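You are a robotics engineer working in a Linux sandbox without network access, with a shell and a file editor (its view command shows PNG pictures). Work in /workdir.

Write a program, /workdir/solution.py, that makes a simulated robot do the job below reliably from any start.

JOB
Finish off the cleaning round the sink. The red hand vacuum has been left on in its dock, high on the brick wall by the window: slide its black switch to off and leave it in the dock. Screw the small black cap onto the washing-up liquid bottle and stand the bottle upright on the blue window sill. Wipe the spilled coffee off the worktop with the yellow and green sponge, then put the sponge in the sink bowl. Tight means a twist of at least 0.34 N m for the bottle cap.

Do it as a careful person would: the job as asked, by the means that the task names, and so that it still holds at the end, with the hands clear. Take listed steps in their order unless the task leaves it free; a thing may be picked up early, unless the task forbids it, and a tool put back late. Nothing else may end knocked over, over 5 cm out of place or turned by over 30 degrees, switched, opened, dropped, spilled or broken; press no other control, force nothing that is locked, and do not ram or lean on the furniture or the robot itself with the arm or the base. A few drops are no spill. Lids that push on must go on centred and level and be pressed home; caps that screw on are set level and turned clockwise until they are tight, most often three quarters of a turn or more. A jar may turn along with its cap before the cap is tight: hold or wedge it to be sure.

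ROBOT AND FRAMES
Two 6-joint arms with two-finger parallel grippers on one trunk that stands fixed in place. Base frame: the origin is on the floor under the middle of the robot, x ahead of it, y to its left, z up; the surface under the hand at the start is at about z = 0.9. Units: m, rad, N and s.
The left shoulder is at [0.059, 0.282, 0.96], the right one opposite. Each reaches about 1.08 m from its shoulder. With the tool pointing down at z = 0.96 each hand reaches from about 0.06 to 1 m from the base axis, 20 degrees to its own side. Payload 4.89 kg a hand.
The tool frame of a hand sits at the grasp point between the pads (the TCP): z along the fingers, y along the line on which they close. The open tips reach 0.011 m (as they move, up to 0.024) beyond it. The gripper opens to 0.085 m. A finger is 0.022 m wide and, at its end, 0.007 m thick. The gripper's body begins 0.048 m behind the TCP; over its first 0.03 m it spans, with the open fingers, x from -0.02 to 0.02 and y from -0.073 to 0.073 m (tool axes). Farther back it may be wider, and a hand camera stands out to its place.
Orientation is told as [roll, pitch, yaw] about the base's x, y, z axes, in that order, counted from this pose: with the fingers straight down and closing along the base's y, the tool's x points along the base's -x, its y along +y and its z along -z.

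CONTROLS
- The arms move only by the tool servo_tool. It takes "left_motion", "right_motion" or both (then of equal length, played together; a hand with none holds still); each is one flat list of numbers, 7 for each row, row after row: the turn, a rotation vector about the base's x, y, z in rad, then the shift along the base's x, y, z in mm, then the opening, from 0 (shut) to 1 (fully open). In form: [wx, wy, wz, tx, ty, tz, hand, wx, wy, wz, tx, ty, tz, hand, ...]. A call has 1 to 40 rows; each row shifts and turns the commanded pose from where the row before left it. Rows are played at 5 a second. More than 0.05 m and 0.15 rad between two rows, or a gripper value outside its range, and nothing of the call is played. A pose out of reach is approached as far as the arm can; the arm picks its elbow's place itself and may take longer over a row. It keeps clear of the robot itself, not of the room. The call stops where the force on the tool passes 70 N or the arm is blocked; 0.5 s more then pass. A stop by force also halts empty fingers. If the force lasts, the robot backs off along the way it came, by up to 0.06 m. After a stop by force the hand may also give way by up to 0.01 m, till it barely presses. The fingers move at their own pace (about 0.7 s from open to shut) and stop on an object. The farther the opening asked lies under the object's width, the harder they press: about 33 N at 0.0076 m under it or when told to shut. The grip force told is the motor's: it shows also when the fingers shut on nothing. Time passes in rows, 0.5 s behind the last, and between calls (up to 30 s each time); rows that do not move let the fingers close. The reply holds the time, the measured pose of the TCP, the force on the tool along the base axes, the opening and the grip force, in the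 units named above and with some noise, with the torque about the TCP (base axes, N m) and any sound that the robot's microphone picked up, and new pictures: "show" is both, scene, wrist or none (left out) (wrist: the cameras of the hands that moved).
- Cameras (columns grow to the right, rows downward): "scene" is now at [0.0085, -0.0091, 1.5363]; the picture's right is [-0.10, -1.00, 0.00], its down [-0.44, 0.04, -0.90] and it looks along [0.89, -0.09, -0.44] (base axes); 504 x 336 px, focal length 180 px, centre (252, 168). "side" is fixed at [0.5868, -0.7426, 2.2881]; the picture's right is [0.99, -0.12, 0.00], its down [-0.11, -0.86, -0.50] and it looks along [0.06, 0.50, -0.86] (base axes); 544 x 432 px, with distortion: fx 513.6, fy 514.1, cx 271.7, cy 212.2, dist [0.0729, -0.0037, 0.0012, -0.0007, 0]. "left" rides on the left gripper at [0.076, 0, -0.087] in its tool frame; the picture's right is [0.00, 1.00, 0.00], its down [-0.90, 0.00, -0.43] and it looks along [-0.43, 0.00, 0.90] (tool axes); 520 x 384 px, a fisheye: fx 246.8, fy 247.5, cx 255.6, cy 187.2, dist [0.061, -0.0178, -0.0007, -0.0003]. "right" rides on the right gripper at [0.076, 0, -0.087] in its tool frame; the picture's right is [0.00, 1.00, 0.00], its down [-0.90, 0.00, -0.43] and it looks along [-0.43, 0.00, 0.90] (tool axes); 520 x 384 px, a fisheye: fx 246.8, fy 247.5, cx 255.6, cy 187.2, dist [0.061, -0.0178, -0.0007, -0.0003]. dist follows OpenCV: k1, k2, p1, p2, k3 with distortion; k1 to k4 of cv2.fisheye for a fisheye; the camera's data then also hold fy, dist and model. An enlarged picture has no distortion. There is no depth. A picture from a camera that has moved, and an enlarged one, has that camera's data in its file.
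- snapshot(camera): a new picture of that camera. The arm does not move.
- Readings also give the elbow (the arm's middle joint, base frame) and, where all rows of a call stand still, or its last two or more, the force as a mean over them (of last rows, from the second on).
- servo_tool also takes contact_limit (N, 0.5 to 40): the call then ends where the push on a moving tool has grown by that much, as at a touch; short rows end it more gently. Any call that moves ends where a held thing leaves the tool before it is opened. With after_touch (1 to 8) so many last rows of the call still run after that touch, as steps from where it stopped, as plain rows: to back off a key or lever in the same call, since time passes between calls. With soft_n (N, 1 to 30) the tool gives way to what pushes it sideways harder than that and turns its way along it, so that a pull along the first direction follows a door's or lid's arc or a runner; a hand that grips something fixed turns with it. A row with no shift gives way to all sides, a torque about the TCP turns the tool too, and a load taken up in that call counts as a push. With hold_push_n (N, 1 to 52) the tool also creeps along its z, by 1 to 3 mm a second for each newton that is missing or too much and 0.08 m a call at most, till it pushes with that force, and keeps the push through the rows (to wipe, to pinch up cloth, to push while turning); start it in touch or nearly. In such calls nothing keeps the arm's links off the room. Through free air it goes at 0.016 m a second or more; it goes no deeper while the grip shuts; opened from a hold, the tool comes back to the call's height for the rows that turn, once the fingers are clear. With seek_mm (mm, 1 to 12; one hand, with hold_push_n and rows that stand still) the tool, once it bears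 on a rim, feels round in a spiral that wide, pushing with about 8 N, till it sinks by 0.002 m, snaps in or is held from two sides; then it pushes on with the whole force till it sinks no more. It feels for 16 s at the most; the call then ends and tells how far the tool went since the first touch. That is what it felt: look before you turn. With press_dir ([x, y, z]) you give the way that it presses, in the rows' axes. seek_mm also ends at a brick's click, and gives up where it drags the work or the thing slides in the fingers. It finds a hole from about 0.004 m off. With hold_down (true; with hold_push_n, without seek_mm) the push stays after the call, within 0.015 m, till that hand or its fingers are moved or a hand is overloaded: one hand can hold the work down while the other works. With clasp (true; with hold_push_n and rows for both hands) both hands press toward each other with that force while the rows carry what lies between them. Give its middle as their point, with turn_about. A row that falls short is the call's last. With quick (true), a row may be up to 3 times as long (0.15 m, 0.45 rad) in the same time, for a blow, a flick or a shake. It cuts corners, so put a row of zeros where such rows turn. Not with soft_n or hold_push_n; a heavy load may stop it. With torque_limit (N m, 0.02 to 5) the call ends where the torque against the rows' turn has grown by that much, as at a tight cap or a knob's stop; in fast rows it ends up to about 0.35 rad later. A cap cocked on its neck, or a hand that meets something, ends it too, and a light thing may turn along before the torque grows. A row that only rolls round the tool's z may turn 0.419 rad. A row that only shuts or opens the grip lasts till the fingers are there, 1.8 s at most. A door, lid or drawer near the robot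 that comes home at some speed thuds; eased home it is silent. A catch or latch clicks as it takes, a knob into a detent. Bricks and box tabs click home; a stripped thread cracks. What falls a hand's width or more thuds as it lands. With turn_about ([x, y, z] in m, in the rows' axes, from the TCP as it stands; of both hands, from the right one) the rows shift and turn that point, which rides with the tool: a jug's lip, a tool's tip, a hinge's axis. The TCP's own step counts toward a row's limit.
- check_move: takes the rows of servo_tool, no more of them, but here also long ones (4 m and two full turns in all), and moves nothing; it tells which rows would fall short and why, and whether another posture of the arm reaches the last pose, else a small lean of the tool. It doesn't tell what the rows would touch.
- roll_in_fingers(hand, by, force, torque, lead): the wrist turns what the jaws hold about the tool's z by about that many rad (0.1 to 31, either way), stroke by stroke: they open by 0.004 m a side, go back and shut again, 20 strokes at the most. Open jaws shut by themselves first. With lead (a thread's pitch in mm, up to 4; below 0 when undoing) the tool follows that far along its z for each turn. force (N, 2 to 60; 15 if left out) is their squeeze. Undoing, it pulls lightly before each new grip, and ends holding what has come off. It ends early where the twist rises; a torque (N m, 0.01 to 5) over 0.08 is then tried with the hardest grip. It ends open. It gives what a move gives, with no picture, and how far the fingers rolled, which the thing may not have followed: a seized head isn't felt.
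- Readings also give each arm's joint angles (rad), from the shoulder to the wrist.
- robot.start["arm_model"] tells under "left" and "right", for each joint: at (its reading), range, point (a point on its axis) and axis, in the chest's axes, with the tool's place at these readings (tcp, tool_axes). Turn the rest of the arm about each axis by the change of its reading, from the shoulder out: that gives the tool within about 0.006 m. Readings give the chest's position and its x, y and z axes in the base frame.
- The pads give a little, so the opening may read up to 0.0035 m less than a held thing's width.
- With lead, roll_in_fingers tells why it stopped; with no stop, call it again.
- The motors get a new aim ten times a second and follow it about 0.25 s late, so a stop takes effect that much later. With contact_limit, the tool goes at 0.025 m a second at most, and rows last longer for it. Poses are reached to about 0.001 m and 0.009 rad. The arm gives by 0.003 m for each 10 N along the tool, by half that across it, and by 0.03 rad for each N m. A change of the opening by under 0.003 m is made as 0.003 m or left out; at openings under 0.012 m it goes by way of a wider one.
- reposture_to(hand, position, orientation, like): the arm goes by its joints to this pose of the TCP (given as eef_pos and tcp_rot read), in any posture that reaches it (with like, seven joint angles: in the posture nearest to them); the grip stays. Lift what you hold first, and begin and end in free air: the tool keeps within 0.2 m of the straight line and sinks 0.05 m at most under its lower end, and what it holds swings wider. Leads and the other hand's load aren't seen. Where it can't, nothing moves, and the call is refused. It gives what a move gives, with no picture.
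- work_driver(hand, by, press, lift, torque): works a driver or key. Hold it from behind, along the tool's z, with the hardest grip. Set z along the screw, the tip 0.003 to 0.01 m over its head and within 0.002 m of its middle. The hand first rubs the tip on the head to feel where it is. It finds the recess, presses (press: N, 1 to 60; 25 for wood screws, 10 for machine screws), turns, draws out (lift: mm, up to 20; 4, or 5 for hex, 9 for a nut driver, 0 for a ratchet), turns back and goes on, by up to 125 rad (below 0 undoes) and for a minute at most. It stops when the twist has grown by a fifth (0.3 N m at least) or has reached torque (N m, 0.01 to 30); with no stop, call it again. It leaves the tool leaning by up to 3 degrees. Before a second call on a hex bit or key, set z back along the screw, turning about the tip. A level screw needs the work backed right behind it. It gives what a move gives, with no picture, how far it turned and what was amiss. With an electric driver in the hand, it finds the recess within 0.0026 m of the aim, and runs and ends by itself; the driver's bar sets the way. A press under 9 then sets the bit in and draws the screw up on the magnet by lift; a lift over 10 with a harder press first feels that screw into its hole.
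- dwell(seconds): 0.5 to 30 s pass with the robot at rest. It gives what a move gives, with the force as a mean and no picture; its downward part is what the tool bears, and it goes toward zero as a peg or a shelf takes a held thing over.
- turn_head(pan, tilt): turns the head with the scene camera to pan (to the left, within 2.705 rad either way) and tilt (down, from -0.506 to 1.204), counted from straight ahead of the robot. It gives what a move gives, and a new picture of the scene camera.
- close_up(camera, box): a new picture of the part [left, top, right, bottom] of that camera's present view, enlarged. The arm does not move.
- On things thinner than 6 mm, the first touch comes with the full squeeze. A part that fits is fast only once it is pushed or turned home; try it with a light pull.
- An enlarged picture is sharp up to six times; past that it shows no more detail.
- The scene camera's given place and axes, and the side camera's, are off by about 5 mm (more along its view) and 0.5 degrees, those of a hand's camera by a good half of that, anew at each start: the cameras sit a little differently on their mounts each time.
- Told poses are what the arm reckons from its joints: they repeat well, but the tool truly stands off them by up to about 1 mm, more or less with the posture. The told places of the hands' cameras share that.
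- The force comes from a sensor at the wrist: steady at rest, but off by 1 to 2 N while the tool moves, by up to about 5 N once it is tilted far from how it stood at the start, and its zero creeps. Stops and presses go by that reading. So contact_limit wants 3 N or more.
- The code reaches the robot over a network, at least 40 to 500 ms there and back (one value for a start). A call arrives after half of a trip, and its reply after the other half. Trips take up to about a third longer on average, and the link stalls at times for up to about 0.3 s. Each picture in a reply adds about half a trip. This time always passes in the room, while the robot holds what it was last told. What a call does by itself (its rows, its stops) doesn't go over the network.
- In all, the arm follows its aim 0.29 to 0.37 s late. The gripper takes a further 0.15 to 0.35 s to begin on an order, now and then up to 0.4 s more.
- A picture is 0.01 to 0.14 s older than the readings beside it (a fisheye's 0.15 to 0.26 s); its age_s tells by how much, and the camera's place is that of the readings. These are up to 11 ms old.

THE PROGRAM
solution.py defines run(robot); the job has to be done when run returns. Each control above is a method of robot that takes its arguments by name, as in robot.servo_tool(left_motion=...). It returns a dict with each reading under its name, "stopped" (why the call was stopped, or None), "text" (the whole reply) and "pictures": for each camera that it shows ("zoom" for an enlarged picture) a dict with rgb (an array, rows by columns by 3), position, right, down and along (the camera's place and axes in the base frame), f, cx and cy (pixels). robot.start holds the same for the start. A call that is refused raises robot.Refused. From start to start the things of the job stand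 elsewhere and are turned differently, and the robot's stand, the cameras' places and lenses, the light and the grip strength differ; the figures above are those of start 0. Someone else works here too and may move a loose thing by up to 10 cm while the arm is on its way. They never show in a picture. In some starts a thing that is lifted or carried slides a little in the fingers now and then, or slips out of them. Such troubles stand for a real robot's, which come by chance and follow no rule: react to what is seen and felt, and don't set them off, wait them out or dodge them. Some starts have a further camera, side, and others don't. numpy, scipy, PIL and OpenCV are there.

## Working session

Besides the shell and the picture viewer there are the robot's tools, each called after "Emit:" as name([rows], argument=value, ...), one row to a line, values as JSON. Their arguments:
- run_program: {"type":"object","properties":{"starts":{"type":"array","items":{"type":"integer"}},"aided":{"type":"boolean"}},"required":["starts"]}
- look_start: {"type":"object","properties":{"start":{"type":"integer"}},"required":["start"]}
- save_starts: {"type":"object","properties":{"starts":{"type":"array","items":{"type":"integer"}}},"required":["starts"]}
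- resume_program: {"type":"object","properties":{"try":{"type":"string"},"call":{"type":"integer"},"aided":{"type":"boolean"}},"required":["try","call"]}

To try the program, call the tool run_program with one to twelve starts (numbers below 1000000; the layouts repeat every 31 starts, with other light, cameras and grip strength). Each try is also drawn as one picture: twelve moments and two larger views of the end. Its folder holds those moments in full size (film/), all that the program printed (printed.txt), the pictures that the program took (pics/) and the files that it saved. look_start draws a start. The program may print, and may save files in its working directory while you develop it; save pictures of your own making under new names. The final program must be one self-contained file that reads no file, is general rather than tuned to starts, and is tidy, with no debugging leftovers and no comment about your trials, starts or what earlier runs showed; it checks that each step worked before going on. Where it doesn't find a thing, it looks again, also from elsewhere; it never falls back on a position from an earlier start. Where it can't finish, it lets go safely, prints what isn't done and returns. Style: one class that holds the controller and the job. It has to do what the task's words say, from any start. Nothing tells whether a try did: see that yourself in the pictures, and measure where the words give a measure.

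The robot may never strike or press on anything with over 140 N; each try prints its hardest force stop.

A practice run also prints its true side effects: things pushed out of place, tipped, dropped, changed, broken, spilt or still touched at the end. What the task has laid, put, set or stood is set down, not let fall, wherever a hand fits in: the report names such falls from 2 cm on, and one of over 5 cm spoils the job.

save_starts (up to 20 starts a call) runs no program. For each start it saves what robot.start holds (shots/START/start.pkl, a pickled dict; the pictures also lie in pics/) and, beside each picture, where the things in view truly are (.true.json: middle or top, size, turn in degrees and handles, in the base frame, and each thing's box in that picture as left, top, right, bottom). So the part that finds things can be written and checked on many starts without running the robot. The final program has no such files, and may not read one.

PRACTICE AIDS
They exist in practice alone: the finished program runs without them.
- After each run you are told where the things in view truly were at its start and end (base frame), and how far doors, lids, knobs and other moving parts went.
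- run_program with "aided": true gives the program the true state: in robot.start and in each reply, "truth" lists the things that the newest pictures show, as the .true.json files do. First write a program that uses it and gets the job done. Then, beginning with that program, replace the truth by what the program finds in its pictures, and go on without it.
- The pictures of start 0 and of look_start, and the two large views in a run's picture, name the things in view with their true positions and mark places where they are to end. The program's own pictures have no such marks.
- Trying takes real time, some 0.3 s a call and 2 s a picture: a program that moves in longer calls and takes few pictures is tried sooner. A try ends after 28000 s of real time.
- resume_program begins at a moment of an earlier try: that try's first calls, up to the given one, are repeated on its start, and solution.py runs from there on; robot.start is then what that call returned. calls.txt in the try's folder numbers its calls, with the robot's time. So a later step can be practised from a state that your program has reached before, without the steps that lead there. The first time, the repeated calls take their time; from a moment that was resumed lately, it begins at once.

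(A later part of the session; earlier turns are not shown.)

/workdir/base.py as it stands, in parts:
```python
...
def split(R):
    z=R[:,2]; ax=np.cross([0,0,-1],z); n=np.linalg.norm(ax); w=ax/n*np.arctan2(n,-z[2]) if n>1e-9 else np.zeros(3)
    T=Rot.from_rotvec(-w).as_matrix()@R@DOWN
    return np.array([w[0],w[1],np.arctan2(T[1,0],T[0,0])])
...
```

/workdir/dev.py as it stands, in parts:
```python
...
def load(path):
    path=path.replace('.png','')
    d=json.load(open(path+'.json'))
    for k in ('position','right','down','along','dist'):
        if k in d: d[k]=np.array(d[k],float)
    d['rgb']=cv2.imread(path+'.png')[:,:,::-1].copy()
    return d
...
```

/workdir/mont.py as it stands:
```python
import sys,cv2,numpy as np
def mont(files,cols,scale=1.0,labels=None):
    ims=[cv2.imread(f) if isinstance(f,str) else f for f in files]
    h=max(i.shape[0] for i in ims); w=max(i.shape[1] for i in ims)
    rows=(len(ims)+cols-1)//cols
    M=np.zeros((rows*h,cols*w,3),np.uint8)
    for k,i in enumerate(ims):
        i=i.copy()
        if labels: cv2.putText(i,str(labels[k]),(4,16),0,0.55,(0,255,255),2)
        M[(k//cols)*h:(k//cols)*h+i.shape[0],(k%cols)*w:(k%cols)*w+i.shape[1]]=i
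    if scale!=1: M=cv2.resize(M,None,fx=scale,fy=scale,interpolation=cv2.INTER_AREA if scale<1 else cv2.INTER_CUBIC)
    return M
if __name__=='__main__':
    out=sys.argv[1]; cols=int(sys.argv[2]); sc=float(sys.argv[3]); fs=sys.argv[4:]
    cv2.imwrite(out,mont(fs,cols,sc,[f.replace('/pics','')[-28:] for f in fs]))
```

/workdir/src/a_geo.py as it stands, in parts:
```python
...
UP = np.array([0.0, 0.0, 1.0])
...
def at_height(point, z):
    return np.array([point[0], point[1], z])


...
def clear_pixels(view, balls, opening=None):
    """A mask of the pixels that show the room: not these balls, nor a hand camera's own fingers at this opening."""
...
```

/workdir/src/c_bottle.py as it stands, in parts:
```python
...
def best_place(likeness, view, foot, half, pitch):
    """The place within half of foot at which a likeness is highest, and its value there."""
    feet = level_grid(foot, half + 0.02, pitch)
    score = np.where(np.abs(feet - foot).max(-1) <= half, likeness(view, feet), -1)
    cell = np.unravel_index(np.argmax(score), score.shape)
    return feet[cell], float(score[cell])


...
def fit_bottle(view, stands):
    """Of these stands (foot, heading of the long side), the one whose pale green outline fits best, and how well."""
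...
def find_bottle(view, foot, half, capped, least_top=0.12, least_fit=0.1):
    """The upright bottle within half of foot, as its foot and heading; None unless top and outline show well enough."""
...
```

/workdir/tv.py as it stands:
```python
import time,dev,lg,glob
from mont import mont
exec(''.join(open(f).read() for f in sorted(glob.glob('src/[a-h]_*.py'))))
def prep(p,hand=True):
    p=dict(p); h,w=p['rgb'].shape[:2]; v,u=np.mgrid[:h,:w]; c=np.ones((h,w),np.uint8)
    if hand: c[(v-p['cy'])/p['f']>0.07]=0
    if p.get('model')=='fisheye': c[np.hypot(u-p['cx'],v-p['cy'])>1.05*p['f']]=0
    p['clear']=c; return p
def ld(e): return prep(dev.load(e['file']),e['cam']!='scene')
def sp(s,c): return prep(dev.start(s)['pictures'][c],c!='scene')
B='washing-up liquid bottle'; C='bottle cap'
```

Emit:
run_program(starts=[27447,28463,29479,30495,31511,32527,33543,34559,35575,36591,37607,38623], aided=false)

```text
start 27447: the program ran to its end; ended at 294 s after 173 calls; force stops 0; side effects: none; picture: runs/032_start27447/film.png
truly, at the start (base frame, m): vacuum switch middle [0.809, -0.442, 1.683], slid to 0.009 (shut 0.0, open 0.009); washing-up liquid bottle middle [0.697, 0.307, 0.985], turned 150.0 degrees; window sill top [0.974, 0.05, 0.93], turned -90.0 degrees; sponge middle [0.654, -0.406, 0.916]; sink bowl top [0.631, -0.121, 0.74], turned -90.0 degrees; roll of sandwich bags middle [0.718, 0.518, 1.242], turned -90.0 degrees; bottle cap middle [0.53, 0.34, 0.907], turned -90.0 degrees; roll of freezer bags middle [0.743, 0.553, 1.255], turned -90.0 degrees; tap spout middle [0.762, 0.033, 1.148], turned to 0.0 degrees (shut -15.0, open 95.0); waste knob middle [0.468, 0.079, 0.908], turned to -0.0 degrees (shut 0.0, open 70.0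); roll of bin bags middle [0.743, 0.602, 1.257], turned -90.0 degrees; ice cube bag box middle [0.742, 0.602, 1.295], turned 0.0 degrees; washing soda box middle [0.685, 0.684, 1.298], turned -90.0 degrees; tap lever middle [0.784, -0.007, 1.012], turned to 0.0 degrees (shut 0.0, open 30.0); soap pump middle [0.896, 0.496, 1.134], slid to -0.0 (shut 0.0, open 0.013)
truly, at the end (base frame, m): vacuum switch middle [0.81, -0.442, 1.674], slid to -0.0 (shut 0.0, open 0.009); washing-up liquid bottle middle [0.977, 0.268, 1.018], turned -175.0 degrees; window sill top [0.974, 0.05, 0.93], turned -90.0 degrees; sponge middle [0.606, -0.162, 0.756]; sink bowl top [0.631, -0.121, 0.74], turned -90.0 degrees; roll of sandwich bags middle [0.718, 0.518, 1.242], turned -90.0 degrees; tap spout middle [0.762, 0.033, 1.148], turned to 0.0 degrees (shut -15.0, open 95.0); roll of freezer bags middle [0.743, 0.553, 1.255], turned -90.0 degrees; roll of bin bags middle [0.743, 0.602, 1.257], turned -90.0 degrees; ice cube bag box middle [0.742, 0.602, 1.295], turned 0.0 degrees; waste knob middle [0.468, 0.079, 0.908], turned to -0.0 degrees (shut 0.0, open 70.0); soap pump middle [0.896, 0.496, 1.134], slid to -0.0 (shut 0.0, open 0.013); tap lever middle [0.784, -0.007, 1.012], turned to 0.0 degrees (shut 0.0, open 30.0); washing soda box middle [0.685, 0.684, 1.298], turned -90.0 degrees; bottle cap middle [0.977, 0.268, 1.1], turned 98.0 degrees
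truly, parts that move: vacuum switch slides from 0 (shut) to 9 (open) mm: 9 at the start, -0 to 9 on the way, -0 at the end; tap spout turns from -15 (shut) to 95 (open) degrees: 0 at the start, 0 to 0 on the way, 0 at the end; waste knob turns from 0 (shut) to 70 (open) degrees: -0 at the start, -0 to -0 on the way, -0 at the end; tap lever turns from 0 (shut) to 30 (open) degrees: 0 at the start, 0 to 0 on the way, 0 at the end; soap pump slides from 0 (shut) to 13 (open) mm: -0 at the start, -0 to -0 on the way, -0 at the end; right stop valve turns from 0 (shut) to 360 (open) degrees: 360 at the start, 360 to 360 on the way, 360 at the end; tap temperature collar turns from -30 (shut) to 45 (open) degrees: -0 at the start, -0 to -0 on the way, -0 at the end; waste pin slides from 0 (shut) to 11 (open) mm: -0 at the start, -0 to -0 on the way, -0 at the end

start 28463: the program ran to its end; ended at 394 s after 190 calls; force stops 0; side effects: none; picture: runs/032_start28463/film.png
truly, at the start (base frame, m): vacuum switch middle [0.809, -0.442, 1.683], slid to 0.009 (shut 0.0, open 0.009); washing-up liquid bottle middle [0.605, 0.272, 0.985], turned -49.0 degrees; window sill top [0.974, 0.05, 0.93], turned -90.0 degrees; sponge middle [0.715, -0.455, 0.916]; sink bowl top [0.631, -0.121, 0.74], turned -90.0 degrees; roll of sandwich bags middle [0.718, 0.518, 1.242], turned -90.0 degrees; bottle cap middle [0.53, 0.34, 0.907], turned -90.0 degrees; roll of freezer bags middle [0.743, 0.553, 1.255], turned -90.0 degrees; tap spout middle [0.762, 0.033, 1.148], turned to 0.0 degrees (shut -15.0, open 95.0); waste knob middle [0.468, 0.079, 0.908], turned to -0.0 degrees (shut 0.0, open 70.0); roll of bin bags middle [0.743, 0.602, 1.257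], turned -90.0 degrees; ice cube bag box middle [0.742, 0.602, 1.295], turned 0.0 degrees; washing soda box middle [0.685, 0.684, 1.298], turned -90.0 degrees; tap lever middle [0.784, -0.007, 1.012], turned to 0.0 degrees (shut 0.0, open 30.0); soap pump middle [0.896, 0.496, 1.134], slid to -0.0 (shut 0.0, open 0.013)
truly, at the end (base frame, m): vacuum switch middle [0.808, -0.442, 1.674], slid to 0.0 (shut 0.0, open 0.009); washing-up liquid bottle middle [0.628, 0.191, 0.985], turned 46.0 degrees; window sill top [0.974, 0.05, 0.93], turned -90.0 degrees; sponge middle [0.604, -0.167, 0.756]; sink bowl top [0.631, -0.121, 0.74], turned -90.0 degrees; bottle cap middle [0.628, 0.191, 1.067], turned 122.0 degrees; roll of sandwich bags middle [0.718, 0.518, 1.242], turned -90.0 degrees; tap spout middle [0.762, 0.033, 1.148], turned to 0.0 degrees (shut -15.0, open 95.0); roll of freezer bags middle [0.743, 0.553, 1.255], turned -90.0 degrees; roll of bin bags middle [0.743, 0.602, 1.257], turned -90.0 degrees; ice cube bag box middle [0.742, 0.602, 1.295], turned 0.0 degrees; waste knob middle [0.468, 0.079, 0.908], turned to -0.0 degrees (shut 0.0, open 70.0); soap pump middle [0.896, 0.496, 1.134], slid to -0.0 (shut 0.0, open 0.013); tap lever middle [0.784, -0.007, 1.012], turned to 0.0 degrees (shut 0.0, open 30.0); washing soda box middle [0.685, 0.684, 1.298], turned -90.0 degrees; tap temperature collar middle [0.784, 0.01, 0.963], turned to -0.0 degrees (shut -30.0, open 45.0)
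truly, parts that move: vacuum switch slides from 0 (shut) to 9 (open) mm: 9 at the start, 0 to 9 on the way, 0 at the end; tap spout turns from -15 (shut) to 95 (open) degrees: 0 at the start, 0 to 0 on the way, 0 at the end; waste knob turns from 0 (shut) to 70 (open) degrees: -0 at the start, -0 to -0 on the way, -0 at the end; tap lever turns from 0 (shut) to 30 (open) degrees: 0 at the start, 0 to 0 on the way, 0 at the end; soap pump slides from 0 (shut) to 13 (open) mm: -0 at the start, -0 to -0 on the way, -0 at the end; tap temperature collar turns from -30 (shut) to 45 (open) degrees: -0 at the start, -0 to -0 on the way, -0 at the end; right stop valve turns from 0 (shut) to 360 (open) degrees: 360 at the start, 360 to 360 on the way, 360 at the end; waste pin slides from 0 (shut) to 11 (open) mm: -0 at the start, -0 to -0 on the way, -0 at the end
Not done: standing the bottle on the sill (the bottle is no longer where it was seen).

start 29479: the program ran to its end; ended at 357 s after 177 calls; force stops 0; side effects: none; picture: runs/032_start29479/film.png
truly, at the start (base frame, m): vacuum switch middle [0.809, -0.542, 1.683], slid to 0.009 (shut 0.0, open 0.009); washing-up liquid bottle middle [0.465, 0.258, 0.986], turned -9.0 degrees; window sill top [0.974, -0.05, 0.93], turned -90.0 degrees; sponge middle [0.647, -0.578, 0.916]; sink bowl top [0.631, -0.221, 0.74], turned -90.0 degrees; roll of sandwich bags middle [0.718, 0.418, 1.242], turned -90.0 degrees; roll of freezer bags middle [0.743, 0.452, 1.255], turned -90.0 degrees; roll of bin bags middle [0.743, 0.502, 1.257], turned -90.0 degrees; bottle cap middle [0.53, 0.24, 0.907], turned -90.0 degrees; ice cube bag box middle [0.742, 0.502, 1.295], turned 0.0 degrees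; tap spout middle [0.762, -0.067, 1.148], turned to 0.0 degrees (shut -15.0, open 95.0); washing soda box middle [0.685, 0.584, 1.298], turned -90.0 degrees; tap lever middle [0.784, -0.107, 1.012], turned to 0.0 degrees (shut 0.0, open 30.0); soap pump middle [0.896, 0.396, 1.134], slid to -0.0 (shut 0.0, open 0.013); pack of sponge cloths middle [0.747, 0.511, 1.483], turned -90.0 degrees; waste knob middle [0.468, -0.021, 0.908], turned to -0.0 degrees (shut 0.0, open 70.0)
truly, at the end (base frame, m): vacuum switch middle [0.808, -0.542, 1.674], slid to -0.0 (shut 0.0, open 0.009); washing-up liquid bottle middle [0.973, 0.156, 1.018], turned 5.0 degrees; window sill top [0.974, -0.05, 0.93], turned -90.0 degrees; sponge middle [0.601, -0.274, 0.756]; sink bowl top [0.631, -0.221, 0.74], turned -90.0 degrees; tap spout middle [0.762, -0.067, 1.148], turned to 0.0 degrees (shut -15.0, open 95.0); roll of freezer bags middle [0.743, 0.452, 1.255], turned -90.0 degrees; waste knob middle [0.468, -0.021, 0.908], turned to -0.0 degrees (shut 0.0, open 70.0); roll of bin bags middle [0.743, 0.502, 1.257], turned -90.0 degrees; ice cube bag box middle [0.742, 0.502, 1.295], turned 0.0 degrees; tap lever middle [0.784, -0.107, 1.012], turned to 0.0 degrees (shut 0.0, open 30.0); soap pump middle [0.896, 0.396, 1.134], slid to -0.0 (shut 0.0, open 0.013); tap temperature collar middle [0.784, -0.09, 0.963], turned to -0.0 degrees (shut -30.0, open 45.0); bottle cap middle [0.973, 0.156, 1.1], turned 87.0 degrees
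truly, parts that move: vacuum switch slides from 0 (shut) to 9 (open) mm: 9 at the start, -0 to 9 on the way, -0 at the end; tap spout turns from -15 (shut) to 95 (open) degrees: 0 at the start, 0 to 0 on the way, 0 at the end; tap lever turns from 0 (shut) to 30 (open) degrees: 0 at the start, 0 to 0 on the way, 0 at the end; soap pump slides from 0 (shut) to 13 (open) mm: -0 at the start, -0 to -0 on the way, -0 at the end; waste knob turns from 0 (shut) to 70 (open) degrees: -0 at the start, -0 to -0 on the way, -0 at the end; right stop valve turns from 0 (shut) to 360 (open) degrees: 360 at the start, 360 to 360 on the way, 360 at the end; tap temperature collar turns from -30 (shut) to 45 (open) degrees: -0 at the start, -0 to -0 on the way, -0 at the end; capsule lid turns from 0 (shut) to 95 (open) degrees: -0 at the start, -0 to -0 on the way, -0 at the end

start 30495: the program ran to its end; ended at 360 s after 173 calls; force stops 0; side effects: none; picture: runs/032_start30495/film.png
truly, at the start (base frame, m): vacuum switch middle [0.809, -0.442, 1.683], slid to 0.009 (shut 0.0, open 0.009); washing-up liquid bottle middle [0.512, 0.195, 0.985], turned 122.0 degrees; window sill top [0.974, 0.05, 0.93], turned -90.0 degrees; sponge middle [0.71, -0.397, 0.916]; sink bowl top [0.631, -0.121, 0.74], turned -90.0 degrees; bottle cap middle [0.53, 0.34, 0.907], turned -90.0 degrees; roll of freezer bags middle [0.743, 0.553, 1.255], turned -90.0 degrees; tap spout middle [0.762, 0.033, 1.148], turned to 0.0 degrees (shut -15.0, open 95.0); waste knob middle [0.468, 0.079, 0.908], turned to -0.0 degrees (shut 0.0, open 70.0); roll of bin bags middle [0.743, 0.602, 1.257], turned -90.0 degrees; ice cube bag box middle [0.742, 0.602, 1.295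], turned 0.0 degrees; washing soda box middle [0.685, 0.684, 1.298], turned -90.0 degrees; soap pump middle [0.896, 0.496, 1.134], slid to -0.0 (shut 0.0, open 0.013)
truly, at the end (base frame, m): vacuum switch middle [0.809, -0.442, 1.674], slid to -0.0 (shut 0.0, open 0.009); washing-up liquid bottle middle [0.974, 0.26, 1.018], turned -175.0 degrees; window sill top [0.974, 0.05, 0.93], turned -90.0 degrees; sponge middle [0.604, -0.17, 0.756]; sink bowl top [0.631, -0.121, 0.74], turned -90.0 degrees; tap spout middle [0.762, 0.033, 1.148], turned to 0.0 degrees (shut -15.0, open 95.0); roll of freezer bags middle [0.743, 0.553, 1.255], turned -90.0 degrees; roll of bin bags middle [0.743, 0.602, 1.257], turned -90.0 degrees; ice cube bag box middle [0.742, 0.602, 1.295], turned 0.0 degrees; waste knob middle [0.468, 0.079, 0.908], turned to -0.0 degrees (shut 0.0, open 70.0); soap pump middle [0.896, 0.496, 1.134], slid to -0.0 (shut 0.0, open 0.013); washing soda box middle [0.685, 0.684, 1.298], turned -90.0 degrees; bottle cap middle [0.974, 0.26, 1.1], turned 98.0 degrees; tap temperature collar middle [0.784, 0.01, 0.963], turned to -0.0 degrees (shut -30.0, open 45.0)
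truly, parts that move: vacuum switch slides from 0 (shut) to 9 (open) mm: 9 at the start, -0 to 9 on the way, -0 at the end; tap spout turns from -15 (shut) to 95 (open) degrees: 0 at the start, 0 to 0 on the way, 0 at the end; waste knob turns from 0 (shut) to 70 (open) degrees: -0 at the start, -0 to -0 on the way, -0 at the end; soap pump slides from 0 (shut) to 13 (open) mm: -0 at the start, -0 to -0 on the way, -0 at the end; tap temperature collar turns from -30 (shut) to 45 (open) degrees: -0 at the start, -0 to -0 on the way, -0 at the end; tap lever turns from 0 (shut) to 30 (open) degrees: 0 at the start, 0 to 0 on the way, 0 at the end; waste pin slides from 0 (shut) to 11 (open) mm: -0 at the start, -0 to -0 on the way, -0 at the end; right stop valve turns from 0 (shut) to 360 (open) degrees: 360 at the start, 360 to 360 on the way, 360 at the end

start 31511: the program ran to its end; ended at 303 s after 168 calls; force stops 0; side effects: none; picture: runs/032_start31511/film.png
truly, at the start (base frame, m): vacuum switch middle [0.809, -0.442, 1.683], slid to 0.009 (shut 0.0, open 0.009); washing-up liquid bottle middle [0.541, 0.231, 0.985], turned 22.0 degrees; window sill top [0.974, 0.05, 0.93], turned -90.0 degrees; sponge middle [0.742, -0.384, 0.916]; sink bowl top [0.631, -0.121, 0.74], turned -90.0 degrees; bottle cap middle [0.53, 0.34, 0.907], turned -90.0 degrees; roll of freezer bags middle [0.743, 0.553, 1.255], turned -90.0 degrees; tap spout middle [0.762, 0.033, 1.148], turned to 0.0 degrees (shut -15.0, open 95.0); waste knob middle [0.468, 0.079, 0.908], turned to -0.0 degrees (shut 0.0, open 70.0); roll of bin bags middle [0.743, 0.602, 1.257], turned -90.0 degrees; ice cube bag box middle [0.742, 0.602, 1.295], turned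 0.0 degrees; washing soda box middle [0.685, 0.684, 1.298], turned -90.0 degrees; tap lever middle [0.784, -0.007, 1.012], turned to 0.0 degrees (shut 0.0, open 30.0); soap pump middle [0.896, 0.496, 1.134], slid to -0.0 (shut 0.0, open 0.013)
truly, at the end (base frame, m): vacuum switch middle [0.812, -0.442, 1.674], slid to 0.0001 (shut 0.0, open 0.009); washing-up liquid bottle middle [0.968, 0.259, 1.018], turned 4.0 degrees; window sill top [0.974, 0.05, 0.93], turned -90.0 degrees; sponge middle [0.599, -0.169, 0.756]; sink bowl top [0.631, -0.121, 0.74], turned -90.0 degrees; tap spout middle [0.762, 0.033, 1.148], turned to 0.0 degrees (shut -15.0, open 95.0); roll of freezer bags middle [0.743, 0.553, 1.255], turned -90.0 degrees; roll of bin bags middle [0.743, 0.602, 1.257], turned -90.0 degrees; ice cube bag box middle [0.742, 0.602, 1.295], turned 0.0 degrees; waste knob middle [0.468, 0.079, 0.908], turned to -0.0 degrees (shut 0.0, open 70.0); tap lever middle [0.784, -0.007, 1.012], turned to 0.0 degrees (shut 0.0, open 30.0); soap pump middle [0.896, 0.496, 1.134], slid to -0.0 (shut 0.0, open 0.013); bottle cap middle [0.968, 0.259, 1.1], turned 128.0 degrees; washing soda box middle [0.685, 0.684, 1.298], turned -90.0 degrees; tap temperature collar middle [0.784, 0.01, 0.963], turned to -0.0 degrees (shut -30.0, open 45.0)
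truly, parts that move: vacuum switch slides from 0 (shut) to 9 (open) mm: 9 at the start, 0.1 to 9 on the way, 0.1 at the end; tap spout turns from -15 (shut) to 95 (open) degrees: 0 at the start, 0 to 0 on the way, 0 at the end; waste knob turns from 0 (shut) to 70 (open) degrees: -0 at the start, -0 to -0 on the way, -0 at the end; tap lever turns from 0 (shut) to 30 (open) degrees: 0 at the start, 0 to 0 on the way, 0 at the end; soap pump slides from 0 (shut) to 13 (open) mm: -0 at the start, -0 to -0 on the way, -0 at the end; tap temperature collar turns from -30 (shut) to 45 (open) degrees: -0 at the start, -0 to -0 on the way, -0 at the end; waste pin slides from 0 (shut) to 11 (open) mm: -0 at the start, -0 to -0 on the way, -0 at the end; right stop valve turns from 0 (shut) to 360 (open) degrees: 360 at the start, 360 to 360 on the way, 360 at the end

start 32527: the program ran to its end; ended at 350 s after 169 calls; force stops 0; side effects: none; picture: runs/032_start32527/film.png
truly, at the start (base frame, m): vacuum switch middle [0.809, -0.442, 1.683], slid to 0.009 (shut 0.0, open 0.009); washing-up liquid bottle middle [0.548, 0.131, 0.985], turned 95.0 degrees; window sill top [0.974, 0.05, 0.93], turned -90.0 degrees; sponge middle [0.709, -0.433, 0.916]; sink bowl top [0.631, -0.121, 0.74], turned -90.0 degrees; roll of sandwich bags middle [0.718, 0.518, 1.242], turned -90.0 degrees; bottle cap middle [0.53, 0.34, 0.907], turned -90.0 degrees; roll of freezer bags middle [0.743, 0.553, 1.255], turned -90.0 degrees; tap spout middle [0.762, 0.033, 1.148], turned to 0.0 degrees (shut -15.0, open 95.0); waste knob middle [0.468, 0.079, 0.908], turned to -0.0 degrees (shut 0.0, open 70.0); roll of bin bags middle [0.743, 0.602, 1.257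], turned -90.0 degrees; ice cube bag box middle [0.742, 0.602, 1.295], turned 0.0 degrees; washing soda box middle [0.685, 0.684, 1.298], turned -90.0 degrees; soap pump middle [0.896, 0.496, 1.134], slid to -0.0 (shut 0.0, open 0.013)
truly, at the end (base frame, m): vacuum switch middle [0.812, -0.442, 1.674], slid to 0.0 (shut 0.0, open 0.009); washing-up liquid bottle middle [0.969, 0.259, 1.018], turned 3.0 degrees; window sill top [0.974, 0.05, 0.93], turned -90.0 degrees; sponge middle [0.598, -0.17, 0.756]; sink bowl top [0.631, -0.121, 0.74], turned -90.0 degrees; tap spout middle [0.762, 0.033, 1.148], turned to 0.0 degrees (shut -15.0, open 95.0); roll of freezer bags middle [0.743, 0.553, 1.255], turned -90.0 degrees; roll of bin bags middle [0.743, 0.602, 1.257], turned -90.0 degrees; waste knob middle [0.468, 0.079, 0.908], turned to -0.0 degrees (shut 0.0, open 70.0); ice cube bag box middle [0.742, 0.602, 1.295], turned 0.0 degrees; soap pump middle [0.896, 0.496, 1.134], slid to -0.0 (shut 0.0, open 0.013); bottle cap middle [0.969, 0.259, 1.1], turned 99.0 degrees; washing soda box middle [0.685, 0.684, 1.298], turned -90.0 degrees; tap temperature collar middle [0.784, 0.01, 0.963], turned to -0.0 degrees (shut -30.0, open 45.0)
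truly, parts that move: vacuum switch slides from 0 (shut) to 9 (open) mm: 9 at the start, -0 to 9 on the way, 0 at the end; tap spout turns from -15 (shut) to 95 (open) degrees: 0 at the start, 0 to 0 on the way, 0 at the end; waste knob turns from 0 (shut) to 70 (open) degrees: -0 at the start, -0 to -0 on the way, -0 at the end; soap pump slides from 0 (shut) to 13 (open) mm: -0 at the start, -0 to -0 on the way, -0 at the end; tap lever turns from 0 (shut) to 30 (open) degrees: 0 at the start, 0 to 0 on the way, 0 at the end; tap temperature collar turns from -30 (shut) to 45 (open) degrees: -0 at the start, -0 to -0 on the way, -0 at the end; waste pin slides from 0 (shut) to 11 (open) mm: -0 at the start, -0 to -0 on the way, -0 at the end; right stop valve turns from 0 (shut) to 360 (open) degrees: 360 at the start, 360 to 360 on the way, 360 at the end

start 33543: the program ran to its end; ended at 392 s after 175 calls; force stops 0; side effects: none; picture: runs/032_start33543/film.png
truly, at the start (base frame, m): vacuum switch middle [0.809, -0.442, 1.683], slid to 0.009 (shut 0.0, open 0.009); washing-up liquid bottle middle [0.692, 0.383, 0.985], turned 104.0 degrees; window sill top [0.974, 0.05, 0.93], turned -90.0 degrees; sponge middle [0.666, -0.391, 0.917]; sink bowl top [0.631, -0.121, 0.74], turned -90.0 degrees; roll of sandwich bags middle [0.718, 0.518, 1.242], turned -90.0 degrees; bottle cap middle [0.53, 0.34, 0.907], turned -90.0 degrees; roll of freezer bags middle [0.743, 0.553, 1.255], turned -90.0 degrees; tap spout middle [0.762, 0.033, 1.148], turned to 0.0 degrees (shut -15.0, open 95.0); waste knob middle [0.468, 0.079, 0.908], turned to -0.0 degrees (shut 0.0, open 70.0); roll of bin bags middle [0.743, 0.602, 1.257],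 turned -90.0 degrees; ice cube bag box middle [0.742, 0.602, 1.295], turned 0.0 degrees; washing soda box middle [0.685, 0.684, 1.298], turned -90.0 degrees; soap pump middle [0.896, 0.496, 1.134], slid to -0.0 (shut 0.0, open 0.013)
truly, at the end (base frame, m): vacuum switch middle [0.808, -0.442, 1.674], slid to 0.0001 (shut 0.0, open 0.009); washing-up liquid bottle middle [0.973, 0.267, 1.018], turned 3.0 degrees; window sill top [0.974, 0.05, 0.93], turned -90.0 degrees; sponge middle [0.609, -0.17, 0.756]; sink bowl top [0.631, -0.121, 0.74], turned -90.0 degrees; roll of sandwich bags middle [0.718, 0.518, 1.242], turned -90.0 degrees; tap spout middle [0.762, 0.033, 1.148], turned to 0.0 degrees (shut -15.0, open 95.0); roll of freezer bags middle [0.743, 0.553, 1.255], turned -90.0 degrees; roll of bin bags middle [0.743, 0.602, 1.257], turned -90.0 degrees; waste knob middle [0.468, 0.079, 0.908], turned to -0.0 degrees (shut 0.0, open 70.0); ice cube bag box middle [0.742, 0.602, 1.295], turned 0.0 degrees; tap lever middle [0.784, -0.007, 1.012], turned to 0.0 degrees (shut 0.0, open 30.0); soap pump middle [0.896, 0.496, 1.134], slid to -0.0 (shut 0.0, open 0.013); capsule lid middle [0.727, -0.682, 1.113], turned to -0.0 degrees (shut 0.0, open 95.0); tap temperature collar middle [0.784, 0.01, 0.963], turned to -0.0 degrees (shut -30.0, open 45.0); washing soda box middle [0.685, 0.684, 1.298], turned -90.0 degrees
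truly, parts that move: vacuum switch slides from 0 (shut) to 9 (open) mm: 9 at the start, 0.1 to 9 on the way, 0.1 at the end; tap spout turns from -15 (shut) to 95 (open) degrees: 0 at the start, 0 to 0 on the way, 0 at the end; waste knob turns from 0 (shut) to 70 (open) degrees: -0 at the start, -0 to -0 on the way, -0 at the end; soap pump slides from 0 (shut) to 13 (open) mm: -0 at the start, -0 to -0 on the way, -0 at the end; tap temperature collar turns from -30 (shut) to 45 (open) degrees: -0 at the start, -0 to -0 on the way, -0 at the end; capsule lid turns from 0 (shut) to 95 (open) degrees: -0 at the start, -0 to -0 on the way, -0 at the end; tap lever turns from 0 (shut) to 30 (open) degrees: 0 at the start, 0 to 0 on the way, 0 at the end; right stop valve turns from 0 (shut) to 360 (open) degrees: 360 at the start, 360 to 360 on the way, 360 at the end

start 34559: the program ran to its end; ended at 312 s after 174 calls; force stops 0; side effects: none; picture: runs/032_start34559/film.png
truly, at the start (base frame, m): vacuum switch middle [0.809, -0.442, 1.683], slid to 0.009 (shut 0.0, open 0.009); washing-up liquid bottle middle [0.516, 0.157, 0.985], turned 129.0 degrees; window sill top [0.974, 0.05, 0.93], turned -90.0 degrees; sponge middle [0.744, -0.387, 0.916]; sink bowl top [0.631, -0.121, 0.74], turned -90.0 degrees; roll of sandwich bags middle [0.718, 0.518, 1.242], turned -90.0 degrees; bottle cap middle [0.53, 0.34, 0.907], turned -90.0 degrees; roll of freezer bags middle [0.743, 0.553, 1.255], turned -90.0 degrees; tap spout middle [0.762, 0.033, 1.148], turned to 0.0 degrees (shut -15.0, open 95.0); waste knob middle [0.468, 0.079, 0.908], turned to -0.0 degrees (shut 0.0, open 70.0); roll of bin bags middle [0.743, 0.602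, 1.257], turned -90.0 degrees; ice cube bag box middle [0.742, 0.602, 1.295], turned 0.0 degrees; washing soda box middle [0.685, 0.684, 1.298], turned -90.0 degrees; tap lever middle [0.784, -0.007, 1.012], turned to 0.0 degrees (shut 0.0, open 30.0); soap pump middle [0.896, 0.496, 1.134], slid to -0.0 (shut 0.0, open 0.013)
truly, at the end (base frame, m): vacuum switch middle [0.808, -0.442, 1.674], slid to -0.0 (shut 0.0, open 0.009); washing-up liquid bottle middle [0.977, 0.26, 1.018], turned 178.0 degrees; window sill top [0.974, 0.05, 0.93], turned -90.0 degrees; sponge middle [0.603, -0.17, 0.756]; sink bowl top [0.631, -0.121, 0.74], turned -90.0 degrees; tap spout middle [0.762, 0.033, 1.148], turned to 0.0 degrees (shut -15.0, open 95.0); roll of freezer bags middle [0.743, 0.553, 1.255], turned -90.0 degrees; roll of bin bags middle [0.743, 0.602, 1.257], turned -90.0 degrees; ice cube bag box middle [0.742, 0.602, 1.295], turned 0.0 degrees; waste knob middle [0.468, 0.079, 0.908], turned to -0.0 degrees (shut 0.0, open 70.0); tap lever middle [0.784, -0.007, 1.012], turned to 0.0 degrees (shut 0.0, open 30.0); soap pump middle [0.896, 0.496, 1.134], slid to -0.0 (shut 0.0, open 0.013); washing soda box middle [0.685, 0.684, 1.298], turned -90.0 degrees; tap temperature collar middle [0.784, 0.01, 0.963], turned to -0.0 degrees (shut -30.0, open 45.0); bottle cap middle [0.976, 0.26, 1.1], turned 100.0 degrees
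truly, parts that move: vacuum switch slides from 0 (shut) to 9 (open) mm: 9 at the start, -0 to 9 on the way, -0 at the end; tap spout turns from -15 (shut) to 95 (open) degrees: 0 at the start, 0 to 0 on the way, 0 at the end; waste knob turns from 0 (shut) to 70 (open) degrees: -0 at the start, -0 to -0 on the way, -0 at the end; tap lever turns from 0 (shut) to 30 (open) degrees: 0 at the start, 0 to 0 on the way, 0 at the end; soap pump slides from 0 (shut) to 13 (open) mm: -0 at the start, -0 to -0 on the way, -0 at the end; tap temperature collar turns from -30 (shut) to 45 (open) degrees: -0 at the start, -0 to -0 on the way, -0 at the end; waste pin slides from 0 (shut) to 11 (open) mm: -0 at the start, -0 to -0 on the way, -0 at the end; right stop valve turns from 0 (shut) to 360 (open) degrees: 360 at the start, 360 to 360 on the way, 360 at the end

start 35575: the program ran to its end; ended at 329 s after 167 calls; force stops 0; side effects: none; picture: runs/032_start35575/film.png
truly, at the start (base frame, m): vacuum switch middle [0.809, -0.442, 1.683], slid to 0.009 (shut 0.0, open 0.009); washing-up liquid bottle middle [0.691, 0.193, 0.985], turned 171.0 degrees; window sill top [0.974, 0.05, 0.93], turned -90.0 degrees; sponge middle [0.647, -0.494, 0.916]; sink bowl top [0.631, -0.121, 0.74], turned -90.0 degrees; roll of sandwich bags middle [0.718, 0.518, 1.242], turned -90.0 degrees; bottle cap middle [0.53, 0.34, 0.907], turned -90.0 degrees; roll of freezer bags middle [0.743, 0.553, 1.255], turned -90.0 degrees; tap spout middle [0.762, 0.033, 1.148], turned to 0.0 degrees (shut -15.0, open 95.0); waste knob middle [0.468, 0.079, 0.908], turned to -0.0 degrees (shut 0.0, open 70.0); roll of bin bags middle [0.743, 0.602, 1.257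], turned -90.0 degrees; ice cube bag box middle [0.742, 0.602, 1.295], turned 0.0 degrees; washing soda box middle [0.685, 0.684, 1.298], turned -90.0 degrees; tap lever middle [0.784, -0.007, 1.012], turned to 0.0 degrees (shut 0.0, open 30.0); soap pump middle [0.896, 0.496, 1.134], slid to -0.0 (shut 0.0, open 0.013)
truly, at the end (base frame, m): vacuum switch middle [0.811, -0.442, 1.674], slid to 0.0 (shut 0.0, open 0.009); washing-up liquid bottle middle [0.969, 0.269, 1.018], turned -176.0 degrees; window sill top [0.974, 0.05, 0.93], turned -90.0 degrees; sponge middle [0.6, -0.162, 0.756]; sink bowl top [0.631, -0.121, 0.74], turned -90.0 degrees; tap spout middle [0.762, 0.033, 1.148], turned to 0.0 degrees (shut -15.0, open 95.0); roll of freezer bags middle [0.743, 0.553, 1.255], turned -90.0 degrees; roll of bin bags middle [0.743, 0.602, 1.257], turned -90.0 degrees; ice cube bag box middle [0.742, 0.602, 1.295], turned 0.0 degrees; waste knob middle [0.468, 0.079, 0.908], turned to -0.0 degrees (shut 0.0, open 70.0); soap pump middle [0.896, 0.496, 1.134], slid to -0.0 (shut 0.0, open 0.013); tap lever middle [0.784, -0.007, 1.012], turned to 0.0 degrees (shut 0.0, open 30.0); washing soda box middle [0.685, 0.684, 1.298], turned -90.0 degrees; bottle cap middle [0.969, 0.269, 1.1], turned 101.0 degrees
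truly, parts that move: vacuum switch slides from 0 (shut) to 9 (open) mm: 9 at the start, -0 to 9 on the way, 0 at the end; tap spout turns from -15 (shut) to 95 (open) degrees: 0 at the start, 0 to 0 on the way, 0 at the end; waste knob turns from 0 (shut) to 70 (open) degrees: -0 at the start, -0 to -0 on the way, -0 at the end; tap lever turns from 0 (shut) to 30 (open) degrees: 0 at the start, 0 to 0 on the way, 0 at the end; soap pump slides from 0 (shut) to 13 (open) mm: -0 at the start, -0 to -0 on the way, -0 at the end; tap temperature collar turns from -30 (shut) to 45 (open) degrees: -0 at the start, -0 to -0 on the way, -0 at the end; right stop valve turns from 0 (shut) to 360 (open) degrees: 360 at the start, 360 to 360 on the way, 360 at the end; waste pin slides from 0 (shut) to 11 (open) mm: -0 at the start, -0 to -0 on the way, -0 at the end

start 36591: the program ran to its end; ended at 304 s after 173 calls; force stops 0; side effects: none; picture: runs/032_start36591/film.png
truly, at the start (base frame, m): vacuum switch middle [0.809, -0.492, 1.683], slid to 0.009 (shut 0.0, open 0.009); washing-up liquid bottle middle [0.586, 0.098, 0.985], turned 19.0 degrees; window sill top [0.974, 0.0, 0.93], turned -90.0 degrees; sponge middle [0.672, -0.474, 0.916]; sink bowl top [0.631, -0.171, 0.74], turned -90.0 degrees; bottle cap middle [0.53, 0.29, 0.907], turned -90.0 degrees; roll of freezer bags middle [0.743, 0.503, 1.255], turned -90.0 degrees; roll of bin bags middle [0.743, 0.552, 1.257], turned -90.0 degrees; ice cube bag box middle [0.742, 0.552, 1.295], turned 0.0 degrees; tap spout middle [0.762, -0.017, 1.148], turned to 0.0 degrees (shut -15.0, open 95.0); washing soda box middle [0.685, 0.634, 1.298], turned -90.0 degrees; waste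 knob middle [0.468, 0.029, 0.908], turned to -0.0 degrees (shut 0.0, open 70.0); tap lever middle [0.784, -0.057, 1.012], turned to 0.0 degrees (shut 0.0, open 30.0); soap pump middle [0.896, 0.446, 1.134], slid to -0.0 (shut 0.0, open 0.013); pack of sponge cloths middle [0.747, 0.561, 1.483], turned -90.0 degrees; right stop valve middle [0.845, 0.534, 1.064], turned to 360.0 degrees (shut 0.0, open 360.0)
truly, at the end (base frame, m): vacuum switch middle [0.81, -0.492, 1.674], slid to 0.0 (shut 0.0, open 0.009); washing-up liquid bottle middle [0.969, 0.209, 1.018], turned 0.0 degrees; window sill top [0.974, 0.0, 0.93], turned -90.0 degrees; sponge middle [0.595, -0.223, 0.756]; sink bowl top [0.631, -0.171, 0.74], turned -90.0 degrees; tap spout middle [0.762, -0.017, 1.148], turned to 0.0 degrees (shut -15.0, open 95.0); roll of freezer bags middle [0.743, 0.503, 1.255], turned -90.0 degrees; roll of bin bags middle [0.743, 0.552, 1.257], turned -90.0 degrees; waste knob middle [0.468, 0.029, 0.908], turned to -0.0 degrees (shut 0.0, open 70.0); ice cube bag box middle [0.742, 0.552, 1.295], turned 0.0 degrees; tap lever middle [0.784, -0.057, 1.012], turned to 0.0 degrees (shut 0.0, open 30.0); soap pump middle [0.896, 0.446, 1.134], slid to -0.0 (shut 0.0, open 0.013); bottle cap middle [0.969, 0.209, 1.1], turned 100.0 degrees; washing soda box middle [0.685, 0.634, 1.298], turned -90.0 degrees; tap temperature collar middle [0.784, -0.04, 0.963], turned to -0.0 degrees (shut -30.0, open 45.0)
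truly, parts that move: vacuum switch slides from 0 (shut) to 9 (open) mm: 9 at the start, 0 to 9 on the way, 0 at the end; tap spout turns from -15 (shut) to 95 (open) degrees: 0 at the start, 0 to 0 on the way, 0 at the end; waste knob turns from 0 (shut) to 70 (open) degrees: -0 at the start, -0 to -0 on the way, -0 at the end; tap lever turns from 0 (shut) to 30 (open) degrees: 0 at the start, 0 to 0 on the way, 0 at the end; soap pump slides from 0 (shut) to 13 (open) mm: -0 at the start, -0 to -0 on the way, -0 at the end; right stop valve turns from 0 (shut) to 360 (open) degrees: 360 at the start, 360 to 360 on the way, 360 at the end; tap temperature collar turns from -30 (shut) to 45 (open) degrees: -0 at the start, -0 to -0 on the way, -0 at the end; waste pin slides from 0 (shut) to 11 (open) mm: -0 at the start, -0 to -0 on the way, -0 at the end

start 37607: the program ran to its end; ended at 335 s after 171 calls; force stops 0; side effects: none; picture: runs/032_start37607/film.png
truly, at the start (base frame, m): vacuum switch middle [0.809, -0.492, 1.683], slid to 0.009 (shut 0.0, open 0.009); washing-up liquid bottle middle [0.713, 0.271, 0.985], turned 122.0 degrees; window sill top [0.974, 0.0, 0.93], turned -90.0 degrees; sponge middle [0.639, -0.577, 0.916]; sink bowl top [0.631, -0.171, 0.74], turned -90.0 degrees; bottle cap middle [0.53, 0.29, 0.907], turned -90.0 degrees; roll of freezer bags middle [0.743, 0.503, 1.255], turned -90.0 degrees; roll of bin bags middle [0.743, 0.552, 1.257], turned -90.0 degrees; ice cube bag box middle [0.742, 0.552, 1.295], turned 0.0 degrees; tap spout middle [0.762, -0.017, 1.148], turned to 0.0 degrees (shut -15.0, open 95.0); washing soda box middle [0.685, 0.634, 1.298], turned -90.0 degrees; waste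 knob middle [0.468, 0.029, 0.908], turned to -0.0 degrees (shut 0.0, open 70.0); tap lever middle [0.784, -0.057, 1.012], turned to 0.0 degrees (shut 0.0, open 30.0); soap pump middle [0.896, 0.446, 1.134], slid to -0.0 (shut 0.0, open 0.013); pack of sponge cloths middle [0.747, 0.561, 1.483], turned -90.0 degrees; right stop valve middle [0.845, 0.534, 1.064], turned to 360.0 degrees (shut 0.0, open 360.0)
truly, at the end (base frame, m): vacuum switch middle [0.81, -0.492, 1.674], slid to 0.0001 (shut 0.0, open 0.009); washing-up liquid bottle middle [0.973, 0.211, 1.018], turned 2.0 degrees; window sill top [0.974, 0.0, 0.93], turned -90.0 degrees; sponge middle [0.604, -0.218, 0.756]; sink bowl top [0.631, -0.171, 0.74], turned -90.0 degrees; tap spout middle [0.762, -0.017, 1.148], turned to 0.0 degrees (shut -15.0, open 95.0); roll of freezer bags middle [0.743, 0.503, 1.255], turned -90.0 degrees; roll of bin bags middle [0.743, 0.552, 1.257], turned -90.0 degrees; ice cube bag box middle [0.742, 0.552, 1.295], turned 0.0 degrees; waste knob middle [0.468, 0.029, 0.908], turned to -0.0 degrees (shut 0.0, open 70.0); soap pump middle [0.896, 0.446, 1.134], slid to -0.0 (shut 0.0, open 0.013); washing soda box middle [0.685, 0.634, 1.298], turned -90.0 degrees; bottle cap middle [0.973, 0.211, 1.1], turned 101.0 degrees; tap temperature collar middle [0.784, -0.04, 0.963], turned to -0.0 degrees (shut -30.0, open 45.0)
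truly, parts that move: vacuum switch slides from 0 (shut) to 9 (open) mm: 9 at the start, 0.1 to 9 on the way, 0.1 at the end; tap spout turns from -15 (shut) to 95 (open) degrees: 0 at the start, 0 to 0 on the way, 0 at the end; waste knob turns from 0 (shut) to 70 (open) degrees: -0 at the start, -0 to -0 on the way, -0 at the end; tap lever turns from 0 (shut) to 30 (open) degrees: 0 at the start, 0 to 0 on the way, 0 at the end; soap pump slides from 0 (shut) to 13 (open) mm: -0 at the start, -0 to -0 on the way, -0 at the end; right stop valve turns from 0 (shut) to 360 (open) degrees: 360 at the start, 360 to 360 on the way, 360 at the end; tap temperature collar turns from -30 (shut) to 45 (open) degrees: -0 at the start, -0 to -0 on the way, -0 at the end; left stop valve turns from 0 (shut) to 360 (open) degrees: 360 at the start, 360 to 360 on the way, 360 at the end

start 38623: the program ran to its end; ended at 395 s after 184 calls; force stops 0; side effects: none; picture: runs/032_start38623/film.png
truly, at the start (base frame, m): vacuum switch middle [0.809, -0.492, 1.683], slid to 0.009 (shut 0.0, open 0.009); washing-up liquid bottle middle [0.461, 0.288, 0.986], turned -135.0 degrees; window sill top [0.974, 0.0, 0.93], turned -90.0 degrees; sponge middle [0.667, -0.439, 0.917]; sink bowl top [0.631, -0.171, 0.74], turned -90.0 degrees; bottle cap middle [0.53, 0.29, 0.907], turned -90.0 degrees; roll of freezer bags middle [0.743, 0.503, 1.255], turned -90.0 degrees; roll of bin bags middle [0.743, 0.552, 1.257], turned -90.0 degrees; ice cube bag box middle [0.742, 0.552, 1.295], turned 0.0 degrees; tap spout middle [0.762, -0.017, 1.148], turned to 0.0 degrees (shut -15.0, open 95.0); washing soda box middle [0.685, 0.634, 1.298], turned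 -90.0 degrees; waste knob middle [0.468, 0.029, 0.908], turned to -0.0 degrees (shut 0.0, open 70.0); tap lever middle [0.784, -0.057, 1.012], turned to 0.0 degrees (shut 0.0, open 30.0); soap pump middle [0.896, 0.446, 1.134], slid to -0.0 (shut 0.0, open 0.013); pack of sponge cloths middle [0.747, 0.561, 1.483], turned -90.0 degrees; right stop valve middle [0.845, 0.534, 1.064], turned to 360.0 degrees (shut 0.0, open 360.0)
truly, at the end (base frame, m): vacuum switch middle [0.81, -0.492, 1.674], slid to -0.0 (shut 0.0, open 0.009); washing-up liquid bottle middle [0.977, 0.206, 1.018], turned 175.0 degrees; window sill top [0.974, 0.0, 0.93], turned -90.0 degrees; sponge middle [0.605, -0.223, 0.756]; sink bowl top [0.631, -0.171, 0.74], turned -90.0 degrees; tap spout middle [0.762, -0.017, 1.148], turned to 0.0 degrees (shut -15.0, open 95.0); roll of freezer bags middle [0.743, 0.503, 1.255], turned -90.0 degrees; roll of bin bags middle [0.743, 0.552, 1.257], turned -90.0 degrees; ice cube bag box middle [0.742, 0.552, 1.295], turned 0.0 degrees; waste knob middle [0.468, 0.029, 0.908], turned to -0.0 degrees (shut 0.0, open 70.0); tap lever middle [0.784, -0.057, 1.012], turned to 0.0 degrees (shut 0.0, open 30.0); soap pump middle [0.896, 0.446, 1.134], slid to -0.0 (shut 0.0, open 0.013); tap temperature collar middle [0.784, -0.04, 0.963], turned to -0.0 degrees (shut -30.0, open 45.0); washing soda box middle [0.685, 0.634, 1.298], turned -90.0 degrees; capsule lid middle [0.727, -0.732, 1.113], turned to -0.0 degrees (shut 0.0, open 95.0); bottle cap middle [0.977, 0.206, 1.1], turned 105.0 degrees
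truly, parts that move: vacuum switch slides from 0 (shut) to 9 (open) mm: 9 at the start, -0 to 9 on the way, -0 at the end; tap spout turns from -15 (shut) to 95 (open) degrees: 0 at the start, 0 to 0 on the way, 0 at the end; waste knob turns from 0 (shut) to 70 (open) degrees: -0 at the start, -0 to -0 on the way, -0 at the end; tap lever turns from 0 (shut) to 30 (open) degrees: 0 at the start, 0 to 0 on the way, 0 at the end; soap pump slides from 0 (shut) to 13 (open) mm: -0 at the start, -0 to -0 on the way, -0 at the end; right stop valve turns from 0 (shut) to 360 (open) degrees: 360 at the start, 360 to 360 on the way, 360 at the end; tap temperature collar turns from -30 (shut) to 45 (open) degrees: -0 at the start, -0 to -0 on the way, -0 at the end; capsule lid turns from 0 (shut) to 95 (open) degrees: -0 at the start, -0 to -0 on the way, -0 at the end
```

```bash
cd /workdir && cmp solution.py runs/032_start28463/solution.py && cp solution.py v/solution_032.py; python3 - <<'E'
import json,glob,numpy as np
for f in sorted(glob.glob('runs/032_start28463/pics/*_left.json')):
    d=json.load(open(f)); print(f.split('/')[-1][:3],(np.array(d['position'])-[0.631,0.05,0]).round(2).tolist(),np.round(d['along'],1).tolist(),end=' | ')
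E
echo; grep -n "snapshot" runs/032_start28463/calls.txt | cut -d: -f2 | awk '{printf "%s@%s ",$1,$2}'
```

```text
000 [-0.19, 0.23, 1.32] [0.4, 0.0, -0.9] | 045 [-0.16, 0.22, 1.33] [0.5, 0.0, -0.9] | 047 [-0.16, 0.22, 1.33] [0.5, -0.0, -0.9] | 051 [-0.14, 0.21, 1.21] [0.8, 0.1, -0.6] | 054 [-0.14, 0.21, 1.16] [0.8, 0.1, -0.6] | 073 [-0.08, 0.14, 1.24] [0.4, 0.0, -0.9] | 079 [-0.08, 0.15, 1.24] [0.4, -0.0, -0.9] | 085 [0.0, 0.07, 1.22] [-0.0, 0.4, -0.9] | 090 [-0.0, 0.22, 1.22] [-0.0, -0.4, -0.9] | 093 [-0.14, 0.36, 1.21] [0.2, -0.4, -0.9] | 095 [-0.13, 0.36, 1.09] [0.2, -0.4, -0.9] | 142 [-0.11, 0.23, 1.27] [0.8, 0.0, -0.6] | 144 [-0.08, 0.14, 1.24] [0.4, -0.0, -0.9] | 146 [-0.12, 0.13, 1.21] [0.8, 0.1, -0.6] | 148 [-0.12, 0.13, 1.16] [0.8, 0.1, -0.6] | 154 [-0.08, 0.14, 1.25] [0.4, 0.0, -0.9] | 156 [-0.12, 0.13, 1.21] [0.8, 0.1, -0.6] | 158 [-0.12, 0.13, 1.16] [0.8, 0.1, -0.6] | 164 [-0.08, 0.14, 1.25] [0.4, -0.0, -0.9] | 166 [-0.12, 0.13, 1.21] [0.8, 0.1, -0.6] | 168 [-0.12, 0.13, 1.16] [0.8, 0.1, -0.6] | 174 [-0.08, 0.14, 1.24] [0.4, 0.0, -0.9] | 176 [-0.12, 0.13, 1.21] [0.8, 0.1, -0.6] | 178 [-0.12, 0.12, 1.16] [0.8, 0.1, -0.6] | 184 [-0.08, 0.14, 1.25] [0.4, -0.0, -0.9] | 186 [-0.12, 0.13, 1.2] [0.8, 0.1, -0.6] | 188 [-0.12, 0.13, 1.16] [0.8, 0.1, -0.6] | 
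5@11.0 7@13.8 28@46.9 36@64.3 38@67.0 41@71.5 43@73.9 57@109.1 62@119.1 66@132.7 70@144.8 73@149.0 75@151.9 113@245.6 115@248.8 117@252.5 119@255.0 124@263.4 126@267.0 128@269.3 133@277.8 135@281.5 137@283.9 142@292.6 144@296.2 146@298.7 151@307.3 153@311.0 155@313.4 160@322.0 162@324.3 164@327.9 166@330.8 181@370.8 187@387.4 
```

```bash
cd /workdir && cat > q13.py <<'E'
from tv import *
o=np.array([0.631,0.05,0]); true=np.array([0.628,0.191,0.897])-o
def RV(n,op):
    p=dev.load(f'runs/032_start28463/pics/{n:03d}_left'); p['position']=p['position']-o; p['clear']=clear_pixels(p,[],op); return p
ims=[]
for n,op in ((73,1),(79,1),(144,1),(146,.7),(148,.7),(158,.7)):
    v=RV(n,op); c=n>100
    f=find_bottle(v,true,0.03,c)
    p,l=best_place(cap_likeness,v,true+0.16*UP,0.012,0.001) if c else best_place(collar_likeness,v,true,0.012,0.001)
    print(n,f and (((f[0]-true)*1000).round().tolist(),f[1]),'top',round(l,2),((p-true)*1000).round()[:2],'fit',fit_bottle(v,[(at_height(p,0.897),y) for y in range(0,180,5)])[1])
    i=v['rgb'][...,::-1].copy(); i[v['clear']==0]=(0.6*i[v['clear']==0]+[0,0,70]).astype(np.uint8); ims.append(i)
cv2.imwrite('v/a.png',mont(ims,3,0.85,['73','79','144','146','148','158']))
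E
python3 q13.py
```

```text
73 ([2.0, 4.0, 0.0], 50) top 0.71 [2. 4.] fit 0.5051209926605225
79 ([2.0, 4.0, 0.0], 45) top 0.74 [2. 4.] fit 0.5033779740333557
144 ([1.0, 5.0, 0.0], 55) top 0.52 [2. 4.] fit 0.42477482557296753
146 ([0.0, 4.0, 0.0], 50) top 0.37 [0. 4.] fit 0.4860347509384155
148 None top -0.2 [-1.  4.] fit 0.5767994523048401
158 None top -0.21 [-1.  4.] fit 0.5761902332305908
```

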